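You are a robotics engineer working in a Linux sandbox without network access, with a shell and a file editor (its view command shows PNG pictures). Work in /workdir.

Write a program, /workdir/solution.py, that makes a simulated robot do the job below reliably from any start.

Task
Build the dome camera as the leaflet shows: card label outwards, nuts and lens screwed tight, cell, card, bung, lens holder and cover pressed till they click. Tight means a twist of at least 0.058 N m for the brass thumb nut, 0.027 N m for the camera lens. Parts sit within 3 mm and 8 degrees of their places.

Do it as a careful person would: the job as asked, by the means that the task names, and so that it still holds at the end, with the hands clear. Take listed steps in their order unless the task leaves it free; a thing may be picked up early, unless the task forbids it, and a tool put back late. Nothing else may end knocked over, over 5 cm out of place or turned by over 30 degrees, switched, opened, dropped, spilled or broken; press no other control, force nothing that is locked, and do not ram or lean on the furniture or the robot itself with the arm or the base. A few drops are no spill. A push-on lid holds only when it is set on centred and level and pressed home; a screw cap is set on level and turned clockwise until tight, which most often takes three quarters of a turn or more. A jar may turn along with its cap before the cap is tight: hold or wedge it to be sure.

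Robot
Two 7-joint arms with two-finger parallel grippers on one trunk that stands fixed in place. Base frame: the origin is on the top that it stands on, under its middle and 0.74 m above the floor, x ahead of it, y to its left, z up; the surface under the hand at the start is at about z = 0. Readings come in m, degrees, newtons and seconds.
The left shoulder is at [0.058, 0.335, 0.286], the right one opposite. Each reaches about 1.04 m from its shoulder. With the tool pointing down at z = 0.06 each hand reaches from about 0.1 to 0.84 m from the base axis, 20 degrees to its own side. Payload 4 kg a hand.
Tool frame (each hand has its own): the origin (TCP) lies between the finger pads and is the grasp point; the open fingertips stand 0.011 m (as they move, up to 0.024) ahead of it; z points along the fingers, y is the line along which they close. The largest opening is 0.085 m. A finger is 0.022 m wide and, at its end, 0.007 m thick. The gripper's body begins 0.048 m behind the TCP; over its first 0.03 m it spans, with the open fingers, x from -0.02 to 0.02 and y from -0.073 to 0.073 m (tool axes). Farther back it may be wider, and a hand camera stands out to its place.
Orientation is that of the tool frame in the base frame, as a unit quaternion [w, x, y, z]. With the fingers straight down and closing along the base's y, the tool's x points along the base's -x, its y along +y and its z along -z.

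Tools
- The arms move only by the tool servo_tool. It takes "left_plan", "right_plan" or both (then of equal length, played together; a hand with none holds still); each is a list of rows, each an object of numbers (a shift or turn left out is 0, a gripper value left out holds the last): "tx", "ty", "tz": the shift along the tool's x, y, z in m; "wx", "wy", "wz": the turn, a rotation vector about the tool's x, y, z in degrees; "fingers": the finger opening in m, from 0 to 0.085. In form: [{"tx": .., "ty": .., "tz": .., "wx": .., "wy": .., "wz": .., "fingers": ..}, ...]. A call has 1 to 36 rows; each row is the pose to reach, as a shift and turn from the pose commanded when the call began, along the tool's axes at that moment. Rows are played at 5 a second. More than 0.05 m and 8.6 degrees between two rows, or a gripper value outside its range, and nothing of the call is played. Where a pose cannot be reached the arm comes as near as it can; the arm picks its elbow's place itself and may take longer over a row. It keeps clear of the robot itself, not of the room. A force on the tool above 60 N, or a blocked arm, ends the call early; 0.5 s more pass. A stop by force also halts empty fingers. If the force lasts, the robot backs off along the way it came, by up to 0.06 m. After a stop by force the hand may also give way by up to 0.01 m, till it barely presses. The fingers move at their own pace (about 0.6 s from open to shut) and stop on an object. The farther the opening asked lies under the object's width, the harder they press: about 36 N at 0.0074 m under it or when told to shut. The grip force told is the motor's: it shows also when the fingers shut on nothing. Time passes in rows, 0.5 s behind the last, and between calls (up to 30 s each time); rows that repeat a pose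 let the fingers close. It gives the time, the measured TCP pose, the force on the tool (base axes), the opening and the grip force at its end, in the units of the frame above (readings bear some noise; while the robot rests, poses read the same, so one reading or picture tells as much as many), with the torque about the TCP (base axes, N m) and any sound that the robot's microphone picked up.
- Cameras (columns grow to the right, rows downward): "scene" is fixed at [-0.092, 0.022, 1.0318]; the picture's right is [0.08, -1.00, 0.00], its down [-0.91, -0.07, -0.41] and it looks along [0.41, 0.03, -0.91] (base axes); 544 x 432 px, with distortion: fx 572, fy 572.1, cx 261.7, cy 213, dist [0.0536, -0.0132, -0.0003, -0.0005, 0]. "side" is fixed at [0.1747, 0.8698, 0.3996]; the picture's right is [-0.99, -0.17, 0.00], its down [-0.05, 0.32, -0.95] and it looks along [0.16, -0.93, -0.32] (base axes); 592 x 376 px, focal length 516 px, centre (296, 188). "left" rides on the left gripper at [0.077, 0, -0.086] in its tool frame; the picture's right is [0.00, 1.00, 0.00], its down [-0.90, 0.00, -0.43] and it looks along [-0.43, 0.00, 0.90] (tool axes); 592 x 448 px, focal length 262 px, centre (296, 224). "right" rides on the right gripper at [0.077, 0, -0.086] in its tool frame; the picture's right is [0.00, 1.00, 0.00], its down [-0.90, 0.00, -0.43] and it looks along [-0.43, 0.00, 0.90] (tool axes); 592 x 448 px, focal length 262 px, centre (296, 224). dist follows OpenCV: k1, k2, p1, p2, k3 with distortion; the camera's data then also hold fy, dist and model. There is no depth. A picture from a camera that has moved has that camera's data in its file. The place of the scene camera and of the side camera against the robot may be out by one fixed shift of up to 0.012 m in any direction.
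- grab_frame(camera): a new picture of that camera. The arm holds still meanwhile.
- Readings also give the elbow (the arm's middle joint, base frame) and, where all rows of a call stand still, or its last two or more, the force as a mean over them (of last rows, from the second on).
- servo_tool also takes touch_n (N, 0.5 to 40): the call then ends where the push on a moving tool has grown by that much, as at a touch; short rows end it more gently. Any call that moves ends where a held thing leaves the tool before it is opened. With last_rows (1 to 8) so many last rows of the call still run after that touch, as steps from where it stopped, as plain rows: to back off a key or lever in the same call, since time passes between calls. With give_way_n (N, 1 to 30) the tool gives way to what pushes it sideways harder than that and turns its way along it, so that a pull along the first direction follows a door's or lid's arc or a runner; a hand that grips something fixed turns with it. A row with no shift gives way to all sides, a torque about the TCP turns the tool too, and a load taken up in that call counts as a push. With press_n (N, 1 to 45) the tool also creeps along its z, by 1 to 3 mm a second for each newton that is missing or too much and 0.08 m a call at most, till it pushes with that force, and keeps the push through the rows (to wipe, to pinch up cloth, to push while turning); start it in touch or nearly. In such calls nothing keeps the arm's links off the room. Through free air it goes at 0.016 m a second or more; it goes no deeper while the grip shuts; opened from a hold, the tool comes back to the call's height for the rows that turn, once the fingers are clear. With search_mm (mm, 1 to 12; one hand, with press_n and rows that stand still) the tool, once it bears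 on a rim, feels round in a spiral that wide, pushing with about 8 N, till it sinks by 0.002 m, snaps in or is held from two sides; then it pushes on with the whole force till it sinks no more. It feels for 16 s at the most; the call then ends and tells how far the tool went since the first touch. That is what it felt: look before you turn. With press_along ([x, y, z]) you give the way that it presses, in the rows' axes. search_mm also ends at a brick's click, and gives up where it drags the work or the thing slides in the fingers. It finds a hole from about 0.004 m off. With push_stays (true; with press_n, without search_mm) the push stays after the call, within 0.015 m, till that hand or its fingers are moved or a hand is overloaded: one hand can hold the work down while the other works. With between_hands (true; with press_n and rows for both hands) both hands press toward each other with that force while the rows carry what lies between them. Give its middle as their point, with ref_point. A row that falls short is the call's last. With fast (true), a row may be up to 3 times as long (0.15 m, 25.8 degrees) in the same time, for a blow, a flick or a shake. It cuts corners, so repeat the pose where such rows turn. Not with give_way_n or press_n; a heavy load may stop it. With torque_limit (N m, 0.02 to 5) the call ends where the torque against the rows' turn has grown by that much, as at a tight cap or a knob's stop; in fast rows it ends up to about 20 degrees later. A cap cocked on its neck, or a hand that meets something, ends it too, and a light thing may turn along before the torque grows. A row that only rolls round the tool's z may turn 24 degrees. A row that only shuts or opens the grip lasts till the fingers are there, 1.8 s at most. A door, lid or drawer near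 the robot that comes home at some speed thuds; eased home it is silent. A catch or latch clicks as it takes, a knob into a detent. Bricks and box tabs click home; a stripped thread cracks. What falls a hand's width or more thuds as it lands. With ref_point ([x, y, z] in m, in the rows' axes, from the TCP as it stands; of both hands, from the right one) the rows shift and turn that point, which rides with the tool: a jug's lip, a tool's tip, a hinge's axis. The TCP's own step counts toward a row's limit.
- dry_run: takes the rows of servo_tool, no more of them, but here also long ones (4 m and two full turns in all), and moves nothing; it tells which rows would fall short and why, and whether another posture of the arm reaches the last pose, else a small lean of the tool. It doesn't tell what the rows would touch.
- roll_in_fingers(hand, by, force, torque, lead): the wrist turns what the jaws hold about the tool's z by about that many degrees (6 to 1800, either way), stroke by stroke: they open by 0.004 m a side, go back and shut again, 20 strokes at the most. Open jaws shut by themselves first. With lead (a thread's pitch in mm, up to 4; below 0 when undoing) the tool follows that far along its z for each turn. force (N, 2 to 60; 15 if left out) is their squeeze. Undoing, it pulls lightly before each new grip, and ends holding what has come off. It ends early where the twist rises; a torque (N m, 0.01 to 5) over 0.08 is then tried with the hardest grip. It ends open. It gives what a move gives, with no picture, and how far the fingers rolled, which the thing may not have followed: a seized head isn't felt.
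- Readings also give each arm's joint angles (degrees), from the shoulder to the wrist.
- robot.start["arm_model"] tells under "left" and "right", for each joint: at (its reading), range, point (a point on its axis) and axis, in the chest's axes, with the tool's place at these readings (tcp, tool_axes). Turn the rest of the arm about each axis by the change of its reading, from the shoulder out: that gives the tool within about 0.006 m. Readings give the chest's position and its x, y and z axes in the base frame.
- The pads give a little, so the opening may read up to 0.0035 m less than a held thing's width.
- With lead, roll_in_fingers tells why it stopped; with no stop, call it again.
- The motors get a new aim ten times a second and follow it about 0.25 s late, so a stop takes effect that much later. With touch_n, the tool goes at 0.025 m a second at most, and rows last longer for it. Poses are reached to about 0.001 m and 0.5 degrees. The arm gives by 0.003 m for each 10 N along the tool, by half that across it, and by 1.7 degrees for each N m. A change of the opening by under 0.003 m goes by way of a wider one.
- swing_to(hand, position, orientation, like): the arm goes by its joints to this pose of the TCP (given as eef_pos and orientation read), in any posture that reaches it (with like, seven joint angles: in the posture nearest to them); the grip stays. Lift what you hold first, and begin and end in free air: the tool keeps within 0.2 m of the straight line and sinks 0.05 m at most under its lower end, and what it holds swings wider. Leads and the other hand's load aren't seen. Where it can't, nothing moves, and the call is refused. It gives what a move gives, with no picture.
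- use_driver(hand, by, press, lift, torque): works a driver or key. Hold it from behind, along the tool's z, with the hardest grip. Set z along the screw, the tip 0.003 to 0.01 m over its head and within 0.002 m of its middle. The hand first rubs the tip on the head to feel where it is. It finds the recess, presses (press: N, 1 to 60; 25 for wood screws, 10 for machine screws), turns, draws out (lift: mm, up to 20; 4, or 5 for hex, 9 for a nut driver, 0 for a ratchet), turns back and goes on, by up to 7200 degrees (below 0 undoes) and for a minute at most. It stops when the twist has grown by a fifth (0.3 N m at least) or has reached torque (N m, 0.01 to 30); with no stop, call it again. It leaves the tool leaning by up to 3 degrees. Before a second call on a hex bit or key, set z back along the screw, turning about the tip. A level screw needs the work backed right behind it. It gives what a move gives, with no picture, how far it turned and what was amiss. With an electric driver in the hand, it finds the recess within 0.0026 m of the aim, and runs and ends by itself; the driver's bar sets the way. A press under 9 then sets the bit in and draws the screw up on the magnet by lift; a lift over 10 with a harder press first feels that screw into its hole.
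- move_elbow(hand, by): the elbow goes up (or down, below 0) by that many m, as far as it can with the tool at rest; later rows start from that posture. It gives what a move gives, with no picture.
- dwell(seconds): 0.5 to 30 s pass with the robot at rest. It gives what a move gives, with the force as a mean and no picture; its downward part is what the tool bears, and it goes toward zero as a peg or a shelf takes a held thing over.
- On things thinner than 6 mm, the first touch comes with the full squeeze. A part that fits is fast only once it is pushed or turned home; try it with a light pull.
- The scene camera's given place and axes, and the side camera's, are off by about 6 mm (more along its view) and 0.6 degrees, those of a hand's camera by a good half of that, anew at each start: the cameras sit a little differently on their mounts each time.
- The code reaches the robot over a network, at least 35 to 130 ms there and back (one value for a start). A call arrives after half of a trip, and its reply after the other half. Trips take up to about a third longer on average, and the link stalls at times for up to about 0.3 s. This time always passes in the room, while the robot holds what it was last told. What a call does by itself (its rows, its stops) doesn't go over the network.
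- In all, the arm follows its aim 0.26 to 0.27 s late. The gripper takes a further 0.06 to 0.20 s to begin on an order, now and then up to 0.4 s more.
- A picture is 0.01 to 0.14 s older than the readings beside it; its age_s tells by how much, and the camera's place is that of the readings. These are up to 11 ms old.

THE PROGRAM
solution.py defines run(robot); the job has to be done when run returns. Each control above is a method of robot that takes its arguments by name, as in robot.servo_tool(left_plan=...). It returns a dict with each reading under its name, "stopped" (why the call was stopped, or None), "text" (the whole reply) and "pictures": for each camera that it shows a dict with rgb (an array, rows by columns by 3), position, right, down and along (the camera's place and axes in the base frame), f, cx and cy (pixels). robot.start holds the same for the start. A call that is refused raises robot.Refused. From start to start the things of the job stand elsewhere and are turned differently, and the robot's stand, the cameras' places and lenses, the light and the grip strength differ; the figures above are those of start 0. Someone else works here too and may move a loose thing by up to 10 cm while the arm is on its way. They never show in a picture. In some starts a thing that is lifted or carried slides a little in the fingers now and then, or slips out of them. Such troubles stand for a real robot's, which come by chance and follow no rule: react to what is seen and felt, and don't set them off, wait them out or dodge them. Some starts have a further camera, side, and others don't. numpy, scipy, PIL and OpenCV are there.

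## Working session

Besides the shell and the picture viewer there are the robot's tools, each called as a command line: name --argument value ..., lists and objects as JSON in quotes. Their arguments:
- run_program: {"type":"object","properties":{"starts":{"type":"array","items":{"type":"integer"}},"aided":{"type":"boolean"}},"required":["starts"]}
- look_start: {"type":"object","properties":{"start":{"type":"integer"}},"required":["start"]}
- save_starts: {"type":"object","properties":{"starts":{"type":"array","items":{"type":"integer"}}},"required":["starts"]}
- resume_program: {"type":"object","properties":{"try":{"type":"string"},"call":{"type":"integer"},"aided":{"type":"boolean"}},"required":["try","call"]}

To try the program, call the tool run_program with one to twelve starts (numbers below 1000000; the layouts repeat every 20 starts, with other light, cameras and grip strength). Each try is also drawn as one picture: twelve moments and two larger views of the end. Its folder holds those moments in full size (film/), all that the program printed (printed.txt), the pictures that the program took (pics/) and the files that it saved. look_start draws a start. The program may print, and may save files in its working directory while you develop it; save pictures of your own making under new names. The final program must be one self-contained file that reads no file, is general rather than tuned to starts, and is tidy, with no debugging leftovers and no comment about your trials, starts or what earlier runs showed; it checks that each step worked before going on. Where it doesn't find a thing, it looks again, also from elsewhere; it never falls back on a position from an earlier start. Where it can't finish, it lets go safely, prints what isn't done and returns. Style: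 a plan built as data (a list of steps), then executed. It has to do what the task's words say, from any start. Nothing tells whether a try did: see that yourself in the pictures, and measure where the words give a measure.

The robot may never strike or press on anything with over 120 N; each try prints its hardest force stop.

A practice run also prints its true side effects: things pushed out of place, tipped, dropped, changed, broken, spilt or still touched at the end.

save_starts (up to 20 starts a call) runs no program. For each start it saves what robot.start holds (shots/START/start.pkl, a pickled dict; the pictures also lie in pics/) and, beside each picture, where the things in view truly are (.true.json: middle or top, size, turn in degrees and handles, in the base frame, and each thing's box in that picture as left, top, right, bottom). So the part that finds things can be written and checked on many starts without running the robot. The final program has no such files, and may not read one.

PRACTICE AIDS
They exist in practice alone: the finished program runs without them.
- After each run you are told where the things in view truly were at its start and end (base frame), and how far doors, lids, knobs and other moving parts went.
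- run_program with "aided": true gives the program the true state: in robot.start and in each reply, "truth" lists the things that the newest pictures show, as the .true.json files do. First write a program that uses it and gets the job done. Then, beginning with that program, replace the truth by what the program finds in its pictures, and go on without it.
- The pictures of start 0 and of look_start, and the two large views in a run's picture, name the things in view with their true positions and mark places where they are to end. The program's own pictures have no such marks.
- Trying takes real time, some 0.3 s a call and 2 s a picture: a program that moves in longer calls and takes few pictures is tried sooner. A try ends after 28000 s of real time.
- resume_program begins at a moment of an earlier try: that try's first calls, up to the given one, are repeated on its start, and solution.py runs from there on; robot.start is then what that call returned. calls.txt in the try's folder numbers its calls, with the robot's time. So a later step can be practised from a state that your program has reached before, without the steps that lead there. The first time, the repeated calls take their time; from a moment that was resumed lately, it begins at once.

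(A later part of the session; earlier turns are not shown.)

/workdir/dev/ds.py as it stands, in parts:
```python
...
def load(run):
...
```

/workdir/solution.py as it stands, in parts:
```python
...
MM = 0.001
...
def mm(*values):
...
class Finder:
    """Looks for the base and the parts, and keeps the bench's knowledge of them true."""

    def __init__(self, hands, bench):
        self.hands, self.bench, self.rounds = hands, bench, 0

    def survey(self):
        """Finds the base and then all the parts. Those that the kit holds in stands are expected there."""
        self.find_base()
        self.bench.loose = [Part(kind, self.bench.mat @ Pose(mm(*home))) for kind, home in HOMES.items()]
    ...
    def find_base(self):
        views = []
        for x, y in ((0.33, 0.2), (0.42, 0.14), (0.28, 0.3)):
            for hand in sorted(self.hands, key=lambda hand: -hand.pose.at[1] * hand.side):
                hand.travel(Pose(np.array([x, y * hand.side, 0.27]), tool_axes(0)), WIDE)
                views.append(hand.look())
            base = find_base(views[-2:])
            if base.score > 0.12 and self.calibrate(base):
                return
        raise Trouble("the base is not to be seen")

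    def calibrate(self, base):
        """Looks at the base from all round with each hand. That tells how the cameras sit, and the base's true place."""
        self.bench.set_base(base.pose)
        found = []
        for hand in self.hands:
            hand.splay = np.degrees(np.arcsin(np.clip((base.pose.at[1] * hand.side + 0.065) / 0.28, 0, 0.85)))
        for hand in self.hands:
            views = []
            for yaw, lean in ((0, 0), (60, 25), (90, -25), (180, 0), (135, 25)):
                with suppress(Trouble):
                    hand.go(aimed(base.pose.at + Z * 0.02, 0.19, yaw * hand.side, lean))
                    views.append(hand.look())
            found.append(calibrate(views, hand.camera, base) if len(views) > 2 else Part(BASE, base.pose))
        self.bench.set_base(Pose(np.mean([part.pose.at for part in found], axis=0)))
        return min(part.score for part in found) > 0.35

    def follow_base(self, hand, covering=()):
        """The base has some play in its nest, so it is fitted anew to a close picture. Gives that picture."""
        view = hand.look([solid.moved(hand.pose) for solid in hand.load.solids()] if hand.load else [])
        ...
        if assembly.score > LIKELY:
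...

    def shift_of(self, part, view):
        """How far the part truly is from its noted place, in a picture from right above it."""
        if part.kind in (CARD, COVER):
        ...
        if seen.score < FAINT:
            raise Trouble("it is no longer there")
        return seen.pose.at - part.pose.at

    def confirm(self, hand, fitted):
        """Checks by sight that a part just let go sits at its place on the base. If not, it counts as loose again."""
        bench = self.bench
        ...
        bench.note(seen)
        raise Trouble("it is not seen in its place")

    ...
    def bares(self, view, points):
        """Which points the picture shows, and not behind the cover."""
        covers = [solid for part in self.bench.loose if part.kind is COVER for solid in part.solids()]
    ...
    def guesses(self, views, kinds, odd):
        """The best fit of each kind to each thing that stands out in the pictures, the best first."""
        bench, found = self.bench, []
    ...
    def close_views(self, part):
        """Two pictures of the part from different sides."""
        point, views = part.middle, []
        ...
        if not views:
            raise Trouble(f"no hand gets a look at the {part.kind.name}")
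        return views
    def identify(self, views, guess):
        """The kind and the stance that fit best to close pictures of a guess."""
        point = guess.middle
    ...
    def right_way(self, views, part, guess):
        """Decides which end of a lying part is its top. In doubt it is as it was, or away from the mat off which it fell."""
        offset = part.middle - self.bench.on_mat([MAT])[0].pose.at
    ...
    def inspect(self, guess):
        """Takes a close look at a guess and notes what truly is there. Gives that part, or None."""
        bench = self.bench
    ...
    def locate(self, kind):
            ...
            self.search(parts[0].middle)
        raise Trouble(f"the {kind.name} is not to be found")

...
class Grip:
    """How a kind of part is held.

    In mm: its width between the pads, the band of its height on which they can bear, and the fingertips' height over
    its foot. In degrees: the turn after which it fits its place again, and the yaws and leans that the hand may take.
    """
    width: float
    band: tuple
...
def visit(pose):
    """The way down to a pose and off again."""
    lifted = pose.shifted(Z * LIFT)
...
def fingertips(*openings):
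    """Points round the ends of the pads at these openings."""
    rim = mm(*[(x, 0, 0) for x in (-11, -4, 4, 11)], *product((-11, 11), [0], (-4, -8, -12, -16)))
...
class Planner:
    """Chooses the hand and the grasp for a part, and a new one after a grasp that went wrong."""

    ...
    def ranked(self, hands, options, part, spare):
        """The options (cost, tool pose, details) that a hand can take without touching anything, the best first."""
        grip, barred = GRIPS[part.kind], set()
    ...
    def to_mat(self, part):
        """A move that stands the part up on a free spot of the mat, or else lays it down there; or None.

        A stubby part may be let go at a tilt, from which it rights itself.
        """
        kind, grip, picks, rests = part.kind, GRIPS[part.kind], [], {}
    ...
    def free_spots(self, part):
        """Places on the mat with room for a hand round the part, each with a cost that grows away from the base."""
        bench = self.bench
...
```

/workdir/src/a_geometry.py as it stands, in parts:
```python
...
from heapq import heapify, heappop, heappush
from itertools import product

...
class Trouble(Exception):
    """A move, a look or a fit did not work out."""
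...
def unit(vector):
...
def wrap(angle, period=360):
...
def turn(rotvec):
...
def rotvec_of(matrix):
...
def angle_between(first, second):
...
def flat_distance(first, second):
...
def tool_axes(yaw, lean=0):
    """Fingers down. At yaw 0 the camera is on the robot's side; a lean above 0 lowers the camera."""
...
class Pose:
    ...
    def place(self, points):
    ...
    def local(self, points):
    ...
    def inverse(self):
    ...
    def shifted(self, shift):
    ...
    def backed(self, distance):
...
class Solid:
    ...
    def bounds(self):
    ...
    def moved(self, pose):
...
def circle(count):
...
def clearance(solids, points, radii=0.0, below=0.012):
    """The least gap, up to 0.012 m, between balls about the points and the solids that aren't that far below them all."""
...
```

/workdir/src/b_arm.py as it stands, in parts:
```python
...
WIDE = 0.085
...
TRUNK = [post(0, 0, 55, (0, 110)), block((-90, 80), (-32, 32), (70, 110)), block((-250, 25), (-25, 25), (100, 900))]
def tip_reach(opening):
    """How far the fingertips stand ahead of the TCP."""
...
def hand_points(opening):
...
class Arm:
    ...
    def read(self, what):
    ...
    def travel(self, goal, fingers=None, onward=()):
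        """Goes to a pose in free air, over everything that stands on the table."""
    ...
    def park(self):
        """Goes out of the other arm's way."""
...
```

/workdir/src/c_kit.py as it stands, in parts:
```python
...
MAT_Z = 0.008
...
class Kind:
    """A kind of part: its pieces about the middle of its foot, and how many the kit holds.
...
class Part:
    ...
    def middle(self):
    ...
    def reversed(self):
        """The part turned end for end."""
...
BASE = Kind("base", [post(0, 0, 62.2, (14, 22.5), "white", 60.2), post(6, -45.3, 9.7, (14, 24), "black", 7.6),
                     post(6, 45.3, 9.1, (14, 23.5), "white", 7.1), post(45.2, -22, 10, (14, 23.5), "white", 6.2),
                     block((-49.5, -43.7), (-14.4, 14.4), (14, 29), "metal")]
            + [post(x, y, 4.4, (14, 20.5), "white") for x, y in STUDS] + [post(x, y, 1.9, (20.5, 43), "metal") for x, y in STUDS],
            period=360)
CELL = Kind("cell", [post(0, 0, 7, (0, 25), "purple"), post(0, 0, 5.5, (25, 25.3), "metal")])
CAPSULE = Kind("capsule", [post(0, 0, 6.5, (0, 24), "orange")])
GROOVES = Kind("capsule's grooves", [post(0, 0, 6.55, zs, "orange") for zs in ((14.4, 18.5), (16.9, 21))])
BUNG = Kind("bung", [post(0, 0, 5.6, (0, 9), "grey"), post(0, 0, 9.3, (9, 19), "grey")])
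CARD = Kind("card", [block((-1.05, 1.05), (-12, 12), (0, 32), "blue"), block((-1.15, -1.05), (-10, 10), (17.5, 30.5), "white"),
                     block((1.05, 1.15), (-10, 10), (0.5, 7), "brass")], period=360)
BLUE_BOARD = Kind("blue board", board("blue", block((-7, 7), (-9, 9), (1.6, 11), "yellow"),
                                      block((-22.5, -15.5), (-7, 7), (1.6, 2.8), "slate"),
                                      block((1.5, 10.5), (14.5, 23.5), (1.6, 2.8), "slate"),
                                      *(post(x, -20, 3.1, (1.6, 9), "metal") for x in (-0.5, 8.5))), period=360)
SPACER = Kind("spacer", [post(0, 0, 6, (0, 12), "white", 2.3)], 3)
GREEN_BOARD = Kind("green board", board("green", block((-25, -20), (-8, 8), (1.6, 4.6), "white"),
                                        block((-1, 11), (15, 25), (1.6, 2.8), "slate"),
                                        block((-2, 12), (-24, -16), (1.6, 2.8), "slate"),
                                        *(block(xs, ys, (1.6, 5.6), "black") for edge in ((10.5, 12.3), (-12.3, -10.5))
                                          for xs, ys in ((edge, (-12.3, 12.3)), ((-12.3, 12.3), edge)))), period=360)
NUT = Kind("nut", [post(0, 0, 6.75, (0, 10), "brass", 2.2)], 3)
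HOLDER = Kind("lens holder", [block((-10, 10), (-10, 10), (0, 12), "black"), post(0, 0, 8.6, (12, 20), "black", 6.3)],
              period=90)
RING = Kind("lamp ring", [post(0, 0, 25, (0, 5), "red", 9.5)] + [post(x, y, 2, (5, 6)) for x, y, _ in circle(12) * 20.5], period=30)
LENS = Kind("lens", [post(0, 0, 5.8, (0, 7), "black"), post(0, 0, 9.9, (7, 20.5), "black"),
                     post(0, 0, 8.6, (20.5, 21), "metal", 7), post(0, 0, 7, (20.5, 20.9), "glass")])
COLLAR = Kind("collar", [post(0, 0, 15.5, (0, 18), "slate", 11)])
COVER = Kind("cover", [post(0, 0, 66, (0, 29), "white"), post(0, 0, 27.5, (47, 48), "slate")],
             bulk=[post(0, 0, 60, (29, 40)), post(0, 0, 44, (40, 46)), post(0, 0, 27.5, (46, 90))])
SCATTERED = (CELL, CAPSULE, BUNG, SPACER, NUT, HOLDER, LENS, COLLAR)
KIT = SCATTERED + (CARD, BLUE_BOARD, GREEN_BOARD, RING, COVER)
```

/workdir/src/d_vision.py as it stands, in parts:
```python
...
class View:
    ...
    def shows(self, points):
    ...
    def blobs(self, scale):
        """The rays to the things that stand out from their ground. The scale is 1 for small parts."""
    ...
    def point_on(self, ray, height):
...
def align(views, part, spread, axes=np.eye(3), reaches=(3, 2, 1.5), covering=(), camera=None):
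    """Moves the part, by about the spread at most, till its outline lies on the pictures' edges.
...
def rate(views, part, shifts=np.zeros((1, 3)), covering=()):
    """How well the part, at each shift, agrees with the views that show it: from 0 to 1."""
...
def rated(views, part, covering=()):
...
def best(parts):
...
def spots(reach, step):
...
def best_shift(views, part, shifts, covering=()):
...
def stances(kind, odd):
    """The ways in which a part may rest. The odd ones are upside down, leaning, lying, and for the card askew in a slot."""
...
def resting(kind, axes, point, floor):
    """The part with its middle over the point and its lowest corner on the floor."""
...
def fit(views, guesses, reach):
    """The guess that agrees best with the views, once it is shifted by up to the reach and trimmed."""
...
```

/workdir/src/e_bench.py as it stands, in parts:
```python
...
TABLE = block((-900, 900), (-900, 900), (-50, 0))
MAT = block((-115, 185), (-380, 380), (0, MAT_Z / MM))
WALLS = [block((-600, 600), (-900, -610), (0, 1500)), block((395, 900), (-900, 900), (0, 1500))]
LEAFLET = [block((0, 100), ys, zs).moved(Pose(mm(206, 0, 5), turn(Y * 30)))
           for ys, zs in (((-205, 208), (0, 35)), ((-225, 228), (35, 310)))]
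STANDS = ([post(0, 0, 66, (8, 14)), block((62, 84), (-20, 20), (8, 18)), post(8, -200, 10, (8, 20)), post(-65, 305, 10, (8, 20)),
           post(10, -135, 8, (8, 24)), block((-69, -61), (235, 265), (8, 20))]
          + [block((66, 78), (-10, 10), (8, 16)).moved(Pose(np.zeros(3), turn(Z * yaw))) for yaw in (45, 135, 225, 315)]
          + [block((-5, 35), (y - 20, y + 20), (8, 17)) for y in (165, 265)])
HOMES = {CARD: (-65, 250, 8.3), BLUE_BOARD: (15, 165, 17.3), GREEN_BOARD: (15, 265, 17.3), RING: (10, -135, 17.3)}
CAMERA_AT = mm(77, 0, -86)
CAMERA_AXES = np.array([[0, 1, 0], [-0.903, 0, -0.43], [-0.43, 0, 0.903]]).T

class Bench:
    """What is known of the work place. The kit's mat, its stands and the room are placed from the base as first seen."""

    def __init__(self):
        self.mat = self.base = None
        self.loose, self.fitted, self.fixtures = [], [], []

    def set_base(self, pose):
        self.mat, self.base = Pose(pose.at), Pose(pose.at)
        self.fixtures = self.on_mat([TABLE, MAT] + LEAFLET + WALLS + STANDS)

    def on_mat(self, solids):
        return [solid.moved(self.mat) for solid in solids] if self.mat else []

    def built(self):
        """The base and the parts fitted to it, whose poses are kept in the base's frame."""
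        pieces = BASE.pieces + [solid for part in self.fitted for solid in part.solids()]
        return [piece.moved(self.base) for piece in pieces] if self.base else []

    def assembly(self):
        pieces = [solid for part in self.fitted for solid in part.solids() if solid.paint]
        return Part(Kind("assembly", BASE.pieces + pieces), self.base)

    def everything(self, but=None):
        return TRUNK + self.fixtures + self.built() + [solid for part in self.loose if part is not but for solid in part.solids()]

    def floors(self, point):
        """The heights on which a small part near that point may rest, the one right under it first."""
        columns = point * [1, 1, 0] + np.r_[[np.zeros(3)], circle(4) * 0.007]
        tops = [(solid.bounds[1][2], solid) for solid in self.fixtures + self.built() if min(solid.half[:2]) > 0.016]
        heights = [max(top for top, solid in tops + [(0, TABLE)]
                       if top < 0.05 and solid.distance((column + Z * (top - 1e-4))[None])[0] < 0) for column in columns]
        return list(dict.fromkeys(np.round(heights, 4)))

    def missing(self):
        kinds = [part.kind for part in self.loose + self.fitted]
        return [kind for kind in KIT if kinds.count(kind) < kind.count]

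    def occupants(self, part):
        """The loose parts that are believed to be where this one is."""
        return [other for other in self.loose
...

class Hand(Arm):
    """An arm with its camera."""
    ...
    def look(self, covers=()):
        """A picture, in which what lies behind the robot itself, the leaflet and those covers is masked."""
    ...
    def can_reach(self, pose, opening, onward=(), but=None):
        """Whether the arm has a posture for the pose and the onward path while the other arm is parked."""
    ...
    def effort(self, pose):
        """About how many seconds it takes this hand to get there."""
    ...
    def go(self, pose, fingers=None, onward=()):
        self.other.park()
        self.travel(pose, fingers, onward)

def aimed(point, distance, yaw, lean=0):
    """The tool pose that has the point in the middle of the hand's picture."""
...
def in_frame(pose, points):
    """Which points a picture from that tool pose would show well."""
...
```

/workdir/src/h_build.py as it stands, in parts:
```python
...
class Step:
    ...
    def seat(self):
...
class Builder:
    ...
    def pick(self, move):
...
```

```bash
cd /workdir && python - <<'E'
s=open('src/e_bench.py').read()
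a=s.index('class Bench:'); b=s.index('class Hand(Arm):')
s=s[:a]+'''class Bench:
    """What is known of the work place. The room is placed from the base as first seen; the kit's mat may creep along."""

    def __init__(self):
        self.site = self.mat = self.base = None
        self.loose, self.fitted, self.fixtures, self.empty_grasps = [], [], [], []

    def set_base(self, pose):
        self.site, self.base = Pose(pose.at), Pose(pose.at)
        self.set_mat(pose.at)

    def set_mat(self, point):
        self.mat = Pose(point * [1, 1, 0])
        self.fixtures = [solid.moved(pose) for pose, solids in ((self.site, [TABLE] + LEAFLET + WALLS), (self.mat, [MAT] + STANDS))
                         for solid in solids]

    def move_base(self, pose):
        """Beyond its play in the nest, the base takes the mat with it."""
        self.base, offset = pose, pose.at - self.mat.at
        self.set_mat(self.mat.at + unit(offset) * max(0, np.linalg.norm(offset) - NEST_PLAY))

    def home(self, kind):
        return self.mat @ Pose(mm(*HOMES[kind]))

    def leaflet(self):
        return [solid.moved(self.site) for solid in LEAFLET]

    def built(self):
        """The base and the parts fitted to it, whose poses are kept in the base's frame."""
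        pieces = BASE.pieces + [solid for part in self.fitted for solid in part.solids()]
        return [piece.moved(self.base) for piece in pieces] if self.base else []

    def assembly(self):
        pieces = [piece.moved(part.pose) for part in self.fitted for piece in part.kind.pieces]
        return Part(Kind("assembly", BASE.pieces + pieces), self.base)

    def everything(self, but=None):
        return TRUNK + self.fixtures + self.built() + [solid for part in self.loose if part is not but for solid in part.solids()]

    def floors(self, kind, point):
        """The heights on which such a part may rest near that point, the one right under it first."""
        ground = self.fixtures + self.built() + [solid for part in self.loose if part.kind is not kind for solid in part.solids()]
        ground = [solid for solid in ground if solid.bounds[1][2] < 0.06 and min(solid.half[:2]) > (0.007 if kind.large else 0.016)]
        columns = point * [1, 1, 0] + np.r_[[np.zeros(3)], circle(4) * max(0.007, 0.7 * kind.radius)]
        tops = [solid.bounds[1][2] * (solid.distance(columns + Z * (solid.bounds[1][2] - 1e-4)) < 0) for solid in ground]
        return list(dict.fromkeys(np.max(tops, axis=0).round(4)))

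    def unfitted(self):
        kinds = [part.kind for part in self.fitted]
        return [kind for kind in KIT if kinds.count(kind) < kind.count]

    def missing(self):
        kinds = [part.kind for part in self.loose + self.fitted]
        return [kind for kind in KIT if kinds.count(kind) < kind.count]

    def at_home(self, part):
        """Whether the part is in its stand."""
        return part.kind in HOMES and part.pose.tilt < 7 and np.linalg.norm(part.pose.at - self.home(part.kind).at) < 0.012

    def allows(self, part):
        """Whether a part can be there: not inside something else, and not where the fingers twice shut on nothing."""
        if sum(other.kind is part.kind and np.linalg.norm(other.middle - part.middle) < 0.004 for other in self.empty_grasps) > 1:
            return False
        core = part.pose.place(part.kind.skin - 0.0015 * part.kind.normals)
        solids = [solid for solid in self.fixtures + self.built() if part.kind is not CARD or min(solid.half[:2]) > 0.005]
        return self.at_home(part) or np.any([solid.distance(core) < 0 for solid in solids], axis=0).mean() < 0.2

    def occupants(self, part):
        """The loose parts of like size that are believed to be where this one is."""
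        return [other for other in self.loose if other.kind.large == part.kind.large
                and np.linalg.norm(other.middle - part.middle) < 0.7 * (other.kind.radius + part.kind.radius)]

    def note(self, part):
        """Takes in a loose part. It ousts what was believed in its place, and a doubtful one too many of its kind."""
        self.loose = [other for other in self.loose if other not in self.occupants(part)] + [part]
        alike = sorted((other for other in self.loose if other.kind is part.kind and other is not part),
                       key=lambda other: (other.checked, other.score))
        if alike and sum(other.kind is part.kind for other in self.loose + self.fitted) > part.kind.count:
            self.loose.remove(alike[0])


'''+s[b:]
s=s.replace('CAMERA_AT = mm','NEST_PLAY = 0.002\nCAMERA_AT = mm')
s=s.replace('''        self.other.park()
        self.travel''','''        if self.other.load is None:
            self.other.park()
        self.travel''')
open('src/e_bench.py','w').write(s)
E
cat > src/f_find.py <<'E'


# ---------------------------------------------------------------- finding the parts

FAINT, LIKELY, FAIR, PLAIN, SURE = 0.1, 0.15, 0.2, 0.27, 0.45


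class Finder:
    """Looks for the base and the parts, and keeps the bench's knowledge of them true."""

    def __init__(self, hands, bench):
        self.hands, self.bench, self.rounds = hands, bench, 0

    def survey(self):
        """Finds the base and then all the parts. Those that the kit holds in stands are first looked for there."""
        self.find_base()
        self.bench.loose = [Part(kind, self.bench.home(kind)) for kind in HOMES]
        self.search()

    def find_base(self):
        views = []
        for x, y in ((0.33, 0.2), (0.42, 0.14), (0.28, 0.3)):
            for hand in sorted(self.hands, key=lambda hand: -hand.pose.at[1] * hand.side):
                hand.travel(Pose(np.array([x, y * hand.side, 0.27]), tool_axes(0)), WIDE)
                views.append(hand.look())
            base = find_base(views[-2:])
            if base.score > 0.12 and self.calibrate(base):
                return
        raise Trouble("the base is not to be seen")

    def calibrate(self, base):
        """Looks at the base from all round with each hand. That tells how the cameras sit, and the base's true place."""
        self.bench.set_base(base.pose)
        found = []
        for hand in self.hands:
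            hand.splay = np.degrees(np.arcsin(np.clip((base.pose.at[1] * hand.side + 0.065) / 0.28, 0, 0.85)))
        for hand in self.hands:
            views = []
            for yaw, lean in ((0, 0), (60, 25), (90, -25), (180, 0), (135, 25)):
                with suppress(Trouble):
                    hand.go(aimed(base.pose.at + Z * 0.02, 0.19, yaw * hand.side, lean))
                    views.append(hand.look())
            found.append(calibrate(views, hand.camera, base) if len(views) > 2 else Part(BASE, base.pose))
        self.bench.set_base(Pose(np.mean([part.pose.at for part in found], axis=0)))
        return min(part.score for part in found) > 0.35

    def follow_base(self, hand, covering=()):
        """The base has some play in its nest, so it is fitted anew to a close picture. Gives that picture."""
        view = hand.look([solid.moved(hand.pose) for solid in hand.load.solids()] if hand.load else [])
        assembly = best_shift([view], self.bench.assembly(), spots(0.005, 0.001), covering)
        assembly = rated([view], align([view], assembly, (1, 1, 0, 0, 0, 0.7), covering=covering), covering)
        if assembly.score > FAIR:
            self.bench.move_base(assembly.pose)
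        return view

    def shift_of(self, part, view):
        """How far the part truly is from its noted place, in a picture from right above it."""
        seen = rated([view], align([view], best_shift([view], part, spots(0.003, 0.0005)), (1, 1, 0, 0, 0, 0)))
        if seen.score < FAINT:
            raise Trouble("it is no longer there")
        return seen.pose.at - part.pose.at

    def confirm(self, hand, fitted):
        """Checks by sight that a part just let go sits at its place on the base. If not, it counts as loose again."""
        bench = self.bench
        views = [self.follow_base(hand, Part(fitted.kind, bench.base @ fitted.pose).solids())]
        part = Part(fitted.kind, bench.base @ fitted.pose)
        for closer in (False, True):
            views = self.close_views(part) if closer else views
            near = best_shift(views, part, spots(0.002, 0.001), bench.built())
            above = best_shift(views, part, np.outer(np.arange(3, 22, 0.5) * MM, Z), bench.built())
            if near.score > max(FAINT, above.score):
                return
        bench.note(best([near, above]))
        raise Trouble("it is not seen in its place")

    def scout(self, centres, radius):
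        """Pictures that together show the ground within the radius of the centres."""
        bench = self.bench
        cells = bench.site.at + np.array(list(product(np.arange(-0.34, 0.28, 0.02), np.arange(-0.48, 0.49, 0.02), [0.012])))
        tall = bench.leaflet() + TRUNK + [hand.column for hand in self.hands]
        cells = cells[(cells[:, 0] > 0) & (flat_distance(cells[:, None], centres).min(axis=1) < radius)
                      & np.all([solid.distance(cells) > 0.01 for solid in tall], axis=0)]
        aims = bench.site.at + np.array(list(product(np.arange(-0.25, 0.2, 0.07), np.arange(-0.4, 0.41, 0.08), [0.012])))
        twist, self.rounds = 17 * self.rounds, self.rounds + 1
        poses = [aimed(aim, 0.24, yaw + twist) for aim in aims if flat_distance(aim, centres).min() < radius + 0.1
                 for yaw in range(0, 360, 45)]
        options = list(product(self.hands, poses))
        framed = np.array([in_frame(pose, cells) for _, pose in options]).reshape(len(options), len(cells))
        wanted, views = np.ones(len(cells)), []
        while len(views) < 24 and framed.size and (framed @ wanted).max() > min(2.5, 0.03 * len(cells)):
            gains = framed @ wanted / np.array([12 + hand.effort(pose) for hand, pose in options])
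            for index in np.argsort(-gains)[:np.count_nonzero(gains > 0.3 * gains.max())]:
                (hand, pose), expected = options[index], framed[index].copy()
                framed[index] = False
                with suppress(Trouble):
                    if hand.can_reach(pose, WIDE):
                        hand.go(pose, WIDE)
                        views.append(hand.look(bench.leaflet()))
                        wanted *= np.where(self.bares(views[-1], cells), 0.01, np.where(expected, 0.5, 1))
                        break
        return views

    def bares(self, view, points):
        """Which points the picture shows, and not behind the cover."""
        rays, shown = np.linspace(points, view.pose.at, 24)[:12].reshape(-1, 3), view.shows(points)
        for solid in (solid for part in self.bench.loose if part.kind is COVER for solid in part.solids()):
            shown &= solid.distance(rays).reshape(12, -1).min(axis=0) > 0
        return shown

    def sightings(self, views, kind):
        """The places where something of about that size stands out in the pictures and is not yet accounted for."""
        bench, points = self.bench, []
        known = [solid for part in bench.loose if part.checked or part.kind not in SCATTERED for solid in part.solids()]
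        scale, height = (3, 0.7 * kind.height) if kind.large else (1, 0.004)
        for view in views:
            for ray in view.blobs(scale):
                point = view.point_on(ray, MAT_Z + height)
                point = view.point_on(ray, bench.floors(kind, point)[0] + height)
                if all(flat_distance(point, other) > 0.008 for other in points) and clearance(known, point[None]) > 0.002:
                    points.append(point)
        return points

    def guesses(self, views, kinds, odd):
        """The best fit of each kind to each thing that stands out in the pictures, the best first."""
        found = []
        for kind in kinds:
            for point in self.sightings(views, kind):
                near = sorted((view for view in views if view.shows(point[None])[0]),
                              key=lambda view: np.linalg.norm(view.pose.at - point))[:2]
                if near:
                    floor = self.bench.floors(kind, point)[0]
                    found.append(fit(near, [resting(kind, axes, point, floor) for axes in stances(kind, odd)], 0.014 + 0.1 * kind.radius))
        return sorted((part for part in found if part.score > FAINT and self.bench.allows(part)), key=lambda part: -part.score)

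    def search(self, trail=None):
        """Looks till every part of the kit is accounted for: along the trail first, then everywhere, then less strictly."""
        bench = self.bench
        everywhere = bench.site.at[None]
        rounds = [(trail, 0.125, PLAIN), (trail, 0.19, PLAIN)] * (trail is not None) + [(everywhere, 1, PLAIN), (everywhere, 1, FAIR)]
        for centres, radius, needed in rounds:
            if not bench.missing():
                return
            views, doubted = self.scout(centres, radius), []
            for large, odd in ((True, False), (False, False), (False, True), (True, True)):
                for guess in self.guesses(views, [kind for kind in bench.missing() if kind.large == large], odd):
                    rivals = bench.occupants(guess)
                    if guess.kind not in bench.missing() or any(rival.checked or rival.kind is guess.kind for rival in rivals):
                        continue
                    if guess.score > SURE and not (odd or rivals):
                        bench.note(guess)
                    elif guess.score > max([LIKELY if odd or large else needed] + [0.7 * rival.score for rival in rivals]):
                        tried = [other for other in doubted if other.kind is guess.kind]
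                        if len(tried) < 4 + 4 * odd and all(flat_distance(other.middle, guess.middle) > 0.015 for other in tried):
                            doubted.append(guess)
                            with suppress(Trouble):
                                self.inspect(guess, needed)

    def close_views(self, part):
        """Two pictures of the part from different sides."""
        point, views = part.middle, []
        distances = np.array([0.16, 0.21, 0.27]) + part.kind.height * (part.kind is COVER)
        options = [(hand, aimed(point, distance, yaw, lean), 4 * rank + abs(lean) / 8) for hand in self.hands
                   for rank, distance in enumerate(distances) for yaw in range(0, 360, 30) for lean in (0, 20, -25, -45)]
        solids = [solid for solid in self.bench.everything() if solid.distance(point[None])[0] > 0.002 and solid.bounds[1][2] > 0.03]
        solids = [solid for solid in solids if not any(np.allclose(solid.pose.at, own.pose.at) for own in part.solids())]

        def cost(option):
            hand, pose, penalty = option
            apart = min([90] + [angle_between(pose.place(CAMERA_AT) - point, view.pose.at - point) for view in views])
            return hand.effort(pose) + penalty + max(0, 35 - apart)

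        for _ in range(2):
            options.sort(key=cost)
            while options:
                hand, pose, _ = options.pop(0)
                ray = np.linspace(point, pose.place(CAMERA_AT), 30)[3:]
                with suppress(Trouble):
                    if clearance(solids, ray, below=0) > 0.005 and hand.can_reach(pose, WIDE):
                        hand.go(pose, WIDE)
                        views.append(hand.look())
                        break
        if not views:
            raise Trouble(f"no hand gets a look at the {part.kind.name}")
        return views

    def identify(self, views, guess):
        """The kind and the stance that fit best to close pictures of a guess."""
        bench, point = self.bench, guess.middle

        def best_of(kind, odd):
            poses = [resting(kind, axes, point, floor) for floor in bench.floors(kind, point) for axes in stances(kind, odd)]
            part = fit(views, poses + [guess] * (kind is guess.kind), 0.007)
            return part if bench.allows(part) else replace(part, score=0)

        part = fit(views, [guess], 0.004)
        if not (bench.at_home(part) and part.score > PLAIN):
            kinds = [kind for kind in bench.unfitted() if kind in SCATTERED] if guess.kind in SCATTERED else [guess.kind]
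            part = best(best_of(kind, False) for kind in kinds)
            part = best([part] + [best_of(kind, True) for kind in dict.fromkeys((guess.kind, part.kind))])
        for spread, reaches in [((1.5, 1.5, 1.5, 6, 6, 3), (3, 2, 1.5))] + [((3, 3, 4, 8, 8, 4), (8, 6, 4, 2.5, 1.5))] * part.kind.large:
            free = rated(views, align(views, part, spread, reaches=reaches))
            if free.merit > part.merit + 0.03 and free.pose.tilt > 5 and angle_between(free.pose.axes[:, 2], part.pose.axes[:, 2]) > 3:
                part = free
        return self.right_way(views, part, guess) if part.kind in SCATTERED and 45 < part.pose.tilt < 135 else part

    def right_way(self, views, part, guess):
        """Decides which end of a lying part is its top. In doubt it is as it was, or away from the mat off which it fell."""
        offset = MAT.pose.local(self.bench.mat.local(part.middle))
        outward = unit(offset - np.clip(offset, -MAT.half, MAT.half)) * [1, 1, 0]
        expected = 2 * guess.pose.axes[:, 2] * guess.checked + Z + 0.5 * outward

        def likelihood(option):
            marks = rate(views, Part(GROOVES, option.pose), covering=option.solids()) if part.kind is CAPSULE else rate(views, option)
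            return marks[0] + 0.04 * np.sign(option.pose.axes[:, 2] @ expected)

        return max(part, part.reversed(), key=likelihood)

    def inspect(self, guess, needed):
        """Takes a close look at a guess and notes what truly is there. Gives that part, or None."""
        bench = self.bench
        part = self.identify(self.close_views(guess), guess)
        bench.loose = [other for other in bench.loose if other not in bench.occupants(guess)]
        if part.merit < needed or not bench.allows(part):
            return None
        if bench.at_home(part) and not guess.checked:
            bench.set_mat(bench.mat.at + part.pose.at - bench.home(part.kind).at)
        part.checked = True
        bench.note(part)
        return part

    def locate(self, kind):
        """A loose part of that kind, just seen from close by. One that lies in the base comes first."""
        bench, trail = self.bench, None
        for _ in range(5):
            if not any(part.kind is kind for part in bench.loose):
                self.search(trail)
            guess = min((part for part in bench.loose if part.kind is kind), default=None,
                        key=lambda part: (flat_distance(part.middle, bench.base.at) > BASE.radius, -part.merit))
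            if guess is None:
                break
            part, trail = self.inspect(guess, FAIR), guess.middle[None]
            if part and part.kind is kind:
                return part
            self.search(trail)
        raise Trouble(f"the {kind.name} is not to be found")
E
```

```text
(no output)
```

```bash
cd /workdir && python - <<'E'
s=open('src/f_find.py').read()
s=s.replace("self.inspect(guess, FAIR), guess.middle[None]","self.inspect(guess, np.clip(0.7 * guess.merit, LIKELY, PLAIN)), guess.middle[None]")
open('src/f_find.py','w').write(s)
E
cat > src/g_plan.py <<'E'


# ---------------------------------------------------------------- choosing a grasp

APPROACH, LIFT = 0.06, 0.02
TO_PICK, TO_SQUEEZE_IN, TO_RELEASE = 0.012, 0.006, 0.003
HANDOVER_Z = 0.075


@dataclass
class Grip:
    """How a kind of part is held.

    In mm: its width between the pads, the band of its height on which they can bear, and the heights over its foot that
    the fingertips may have, the best first. In degrees: the turn after which it fits its place again, and the yaws and
    leans that the hand may take.
    """
    width: float
    band: tuple
    tips: tuple
    symmetry: int = 15
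    yaws: tuple = (0,)
    leans: tuple = (0,)

    @property
    def spins(self):
        return [Pose(np.zeros(3), turn(Z * yaw)) for yaw in range(0, 360, self.symmetry)]


FLAT_TIPS = (-3, -1, 0.6)
GRIPS = {
    CELL: Grip(14, (0, 25), (14, 18)),
    CAPSULE: Grip(13, (0, 24), (12, 17)),
    BUNG: Grip(18.8, (9, 19), (11, 14)),
    CARD: Grip(2.1, (0, 32), (20, 24), 360, (90, -90), tuple(range(-50, 51, 10))),
    BLUE_BOARD: Grip(56, (0, 1.6), FLAT_TIPS, 360, (90, -90, 0, 180)),
    GREEN_BOARD: Grip(56, (0, 1.6), FLAT_TIPS, 360, (90, -90, 0, 180)),
    SPACER: Grip(12, (0, 12), (4, 8)),
    NUT: Grip(13.8, (0, 10), (5.3,)),
    HOLDER: Grip(20, (0, 12), (5.5, 8), 90),
    RING: Grip(50, (0, 5), (-1, 1.5), 360, tuple(range(0, 360, 15))),
    LENS: Grip(20, (7, 20.5), (10, 14)),
    COLLAR: Grip(30.6, (0, 18), (6, 12)),
    COVER: Grip(55.5, (55, 65), (54,)),
}


@dataclass(eq=False)
class Hold:
    """The tool's pose in a part's frame and the width between its pads, with a cost.

    For a thin part that lies flat the fingertips scrape along the ground. On the mat the part is let go at the tilt.
    """
    pose: Pose
    width: float
    cost: float
    scrapes: bool = False
    tilt: float = 0.0

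    def drop(self, kind):
        """How far the part has to fall when it is let go, as the fingertips stand out below it."""
        up, tips = turn(Y * self.tilt)[2], self.pose.place(fingertips(self.width))
        return max(0, (kind.corners @ up).min() - (tips @ up).min() + 0.001)


@dataclass
class Move:
    """A way to carry a part to a goal in the base's frame. If the goal is in the air, the relay takes the part on."""
    hand: Hand
    part: Part
    grasp: Pose
    hold: Hold
    spare: float
    goal: Pose
    relay: "Move" = None


def visit(pose):
    """The way down to a pose and off again."""
    lifted = pose.shifted(Z * LIFT)
    return [pose.backed(APPROACH / 2), pose, lifted, lifted.backed(APPROACH / 2), lifted.backed(APPROACH)]


@lru_cache(maxsize=None)
def fingertips(*openings):
    """Points round the ends of the pads at these openings."""
    rim = mm(*[(x, 0, 0) for x in (-11, -4, 4, 11)], *product((-11, 11), [0], (-4, -8, -12, -16)))
    return np.vstack([rim + Y * side * (opening / 2 + thick) + Z * tip_reach(opening)
                      for opening, side, thick in product(openings, (1, -1), (0, 0.007))])


def plain_holds(kind):
    """The holds in which the part can be fitted."""
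    grip = GRIPS[kind]
    return [Hold(Pose(Z * tips * MM, tool_axes(yaw, lean)).backed(tip_reach(grip.width * MM)), grip.width * MM,
                 abs(lean) / 4 + 10 * rank, grip.band[1] - tips < 2)
            for (rank, tips), yaw, lean in product(enumerate(grip.tips), grip.yaws, grip.leans)]


def edge_holds():
    """The holds of the card by its long edges, from either face, which leave its upper end free."""
    width, half = 2 * CARD.radius, CARD.pieces[0].half[0]
    return [Hold(Pose(Z * 0.007 + X * face * (tips * MM - half), turn(Y * face * 90) @ tool_axes(yaw)).backed(tip_reach(width)),
                 width, 10 * rank, tips > 0)
            for (rank, tips), face, yaw in product(enumerate(FLAT_TIPS), (1, -1), (0, 180))]


def slanted_holds(kind, pitch, tilt):
    """The holds at that pitch in the part's frame from which it can be let go at the tilt, the best first."""
    grip, axes, holds = GRIPS[kind], tool_axes(0, pitch), []
    line, tip = np.linspace(*grip.band, 21)[:, None] * Z * MM, tip_reach(grip.width * MM)
    for across, depth in product(np.arange(-13.5, 14, 1.5), np.arange(-3, 12, 1.0)):
        pose = Pose(line.mean(axis=0) - axes @ (mm(across, 0, -depth) + Z * tip), axes)
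        x, _, z = pose.local(line).T
        bearing = np.ptp(grip.band) * np.mean((np.abs(x) < 0.010) & (z < tip - 0.001))
        if bearing >= min(2, 0.9 * np.ptp(grip.band)):
            hold = Hold(pose, grip.width * MM, tilt ** 2 / 400 + abs(pitch - tilt) / 25 + abs(across) / 50 + 25 / bearing, tilt=tilt)
            drop = hold.drop(kind)
            holds += [replace(hold, cost=hold.cost + drop / MM)] * int(drop < 0.0055)
    return sorted(holds, key=lambda hold: hold.cost)


class Planner:
    """Chooses the hand and the grasp for a part, and a new one after a grasp that went wrong."""

    def __init__(self, hands, bench):
        self.hands, self.bench, self.spoilt = hands, bench, []

    def ranked(self, hands, options, part, width, spare):
        """The options (cost, tool pose, details) that a hand can take without touching anything, the best first."""
        solids, barred = self.bench.everything(part) + [hand.column for hand in self.hands], set()
        shape = np.vstack([hand_points(width), hand_points(width + spare)])
        margins = np.clip((-0.02 - shape[:, 2]) * 0.15, 0, 0.008)
        queue = [(cost + hand.effort(pose) / 8 + self.doubt(hand, pose), index, False, hand, pose, details)
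                 for index, (hand, (cost, pose, details)) in enumerate(product(hands, options))]
        heapify(queue)
        while queue:
            cost, index, measured, hand, pose, details = heappop(queue)
            place = (hand, *np.round(pose.at / 0.03), *np.round(pose.axes, 1).ravel())
            if place in barred:
                continue
            if not measured:
                gap = min(clearance(solids, pose.place(shape) + Z * rise, margins, below=0.0003) for rise in (0, LIFT))
                if gap > 0.0003:
                    heappush(queue, (cost + 10 * max(0, 1 - gap / 0.006) ** 2, index, True, hand, pose, details))
                continue
            if hand.can_reach(pose.backed(APPROACH), width + spare, visit(pose), part):
                yield hand, pose, details
            barred.add(place)

    def doubt(self, hand, pose):
        return 4 * sum(move.hand is hand and np.linalg.norm(move.grasp.at - pose.at) < 0.02
                       and np.linalg.norm(rotvec_of(move.grasp.axes.T @ pose.axes)) < 35 for move in self.spoilt)

    def moves(self, hands, part, picks, spare, goals_for):
        """The moves, best first, that join one of the picks (cost, tool pose, hold) to one of its goals (cost, pose)."""
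        tried = set()
        for hand, grasp, hold in self.ranked(hands, picks, part, picks[0][2].width, spare) if picks else ():
            if (hand, hold) not in tried:
                tried.add((hand, hold))
                places = [(cost, self.bench.base @ goal @ hold.pose, goal) for cost, goal in goals_for(hand, hold)]
                places = [(cost + abs(wrap(pose.yaw - grasp.yaw)) / 120, pose, goal) for cost, pose, goal in places]
                for _, _, goal in self.ranked([hand], places, part, hold.width, TO_RELEASE):
                    yield Move(hand, part, grasp, hold, spare, goal)

    def choose(self, part, seat):
        """The next move for a part, and whether it ends at the seat."""
        for spare in (TO_PICK, TO_SQUEEZE_IN):
            steady = part.pose.tilt < (60 if part.kind is CARD else 5)
            move = self.to_seat(self.hands, part, plain_holds(part.kind), seat, spare) if steady else None
            move = move or (self.to_other_hand(part, seat, spare) if part.kind is CARD else None)
            if move:
                return move, True
            move = self.to_mat(part, spare) if part.kind is not CARD else None
            if move:
                return move, False
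        raise Trouble("no hand can take hold of it")

    def to_seat(self, hands, part, holds, seat, spare):
        """A move that takes the part straight to its seat in one of these holds, or None."""
        spins = GRIPS[part.kind].spins
        picks = [(hold, part.pose @ spin @ hold.pose) for hold in holds for spin in spins]
        picks = [(hold.cost + (180 - pose.tilt) / 4, pose, hold) for hold, pose in picks]
        return next(self.moves(hands, part, picks, spare, lambda hand, hold: [(0, seat @ spin) for spin in spins]), None)

    def to_other_hand(self, part, seat, spare):
        """A move that holds the card up by its edges, so that the other hand can take it by its faces; or None."""
        picks = [(hold.cost, part.pose @ hold.pose, hold) for hold in edge_holds()]
        spots, pinches = self.free_spots(part), [hold for hold in plain_holds(CARD) if hold.cost < 3]

        def goals_for(hand, hold):
            normal = unit(-Z - Y * hand.side) * hold.pose.axes[0, 2]
            top = unit(Z - Y * hand.side)
            return [(cost + 10 * abs(spot[1]) + abs(yaw) / 30,
                     self.bench.base.inverse() @ Pose(np.r_[spot[:2], HANDOVER_Z], turn(Z * yaw) @ np.c_[normal, np.cross(top, normal), top]))
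                    for cost, spot in spots for yaw in (0, 30, -30)]

        for move in islice(self.moves(self.hands, part, [pick for pick in picks if pick[1].tilt > 120], spare, goals_for), 30):
            move.relay = self.to_seat([move.hand.other], Part(CARD, self.bench.base @ move.goal), pinches, seat, TO_PICK)
            if move.relay:
                return move
        return None

    def to_mat(self, part, spare):
        """A move that stands the part up on a free spot of the mat, or else lays it down there; or None.

        A stubby part may be let go at a tilt, from which it rights itself.
        """
        kind, grip = part.kind, GRIPS[part.kind]
        tips = fingertips(grip.width * MM + spare, grip.width * MM)
        near = [solid for solid in self.bench.everything(part) if solid.distance(part.middle[None])[0] < kind.radius + 0.04]
        steady = 0.45 * np.degrees(np.arctan(kind.pieces[0].half[0] / (kind.height / 2)))
        tilts = [0] + [tilt for tilt in (10, -10, 20, -20, 90, -90) if part.pose.tilt > 45 and not steady < abs(tilt) < 90]
        sides = [part.pose @ spin @ Pose(np.zeros(3), turn(Z * yaw)) for spin in grip.spins for yaw in grip.yaws]
        picks = [(hold.cost + 20, part.pose @ hold.pose, hold) for hold in plain_holds(kind) if hold.scrapes and part.pose.tilt < 5]
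        for pitch in range(-180, 180, 10):
            fingers = tool_axes(0, pitch)[:, 2]
            spun = [pose for pose in sides if pose.axes[2] @ fingers < -0.55 and abs(pose.axes[2, 1]) < 0.52]
            for holds in (slanted_holds(kind, pitch, tilt) for tilt in tilts if spun and -55 <= pitch - tilt <= 42):
                points = np.reshape([hold.pose.place(tips) for hold in holds], (-1, 3))
                for pose in spun:
                    gaps = np.min([solid.distance(pose.place(points)) for solid in near + [TABLE]], axis=0).reshape(-1, len(tips))
                    slant = 12 * abs(pose.axes[2, 1]) + 4 * (1 + pose.axes[2] @ fingers)
                    picks += [(holds[i].cost + slant, pose @ holds[i].pose, holds[i]) for i in np.flatnonzero(gaps.min(axis=1) > 0.001)[:6]]
        spots = self.free_spots(part)

        def goals_for(hand, hold):
            floor = MAT_Z + hold.drop(kind)
            return [(cost, self.bench.base.inverse() @ resting(kind, turn(Z * yaw) @ turn(Y * hold.tilt), spot, floor).pose)
                    for cost, spot in spots for yaw in range(0, 360, 30)]

        return next(self.moves(self.hands, part, picks, spare, goals_for), None)

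    def free_spots(self, part):
        """Places on the mat with room for a hand round the part, each with a cost that grows away from the base."""
        bench = self.bench
        standing = [solid for solid in bench.everything(part) if solid.bounds[1][2] > MAT_Z + 0.002]
        grid = mm(*product(range(-80, 141, 30), range(-330, 331, 30), [12]))
        return [(10 * np.linalg.norm(offset), bench.mat.place(offset)) for offset in grid
                if clearance(standing, bench.mat.place(offset)[None], max(1.4 * part.kind.radius + 0.01, 0.036)) > 0]
E
sed -i 's/from itertools import product/from itertools import islice, product/' src/a_geometry.py
```

```text
(no output)
```

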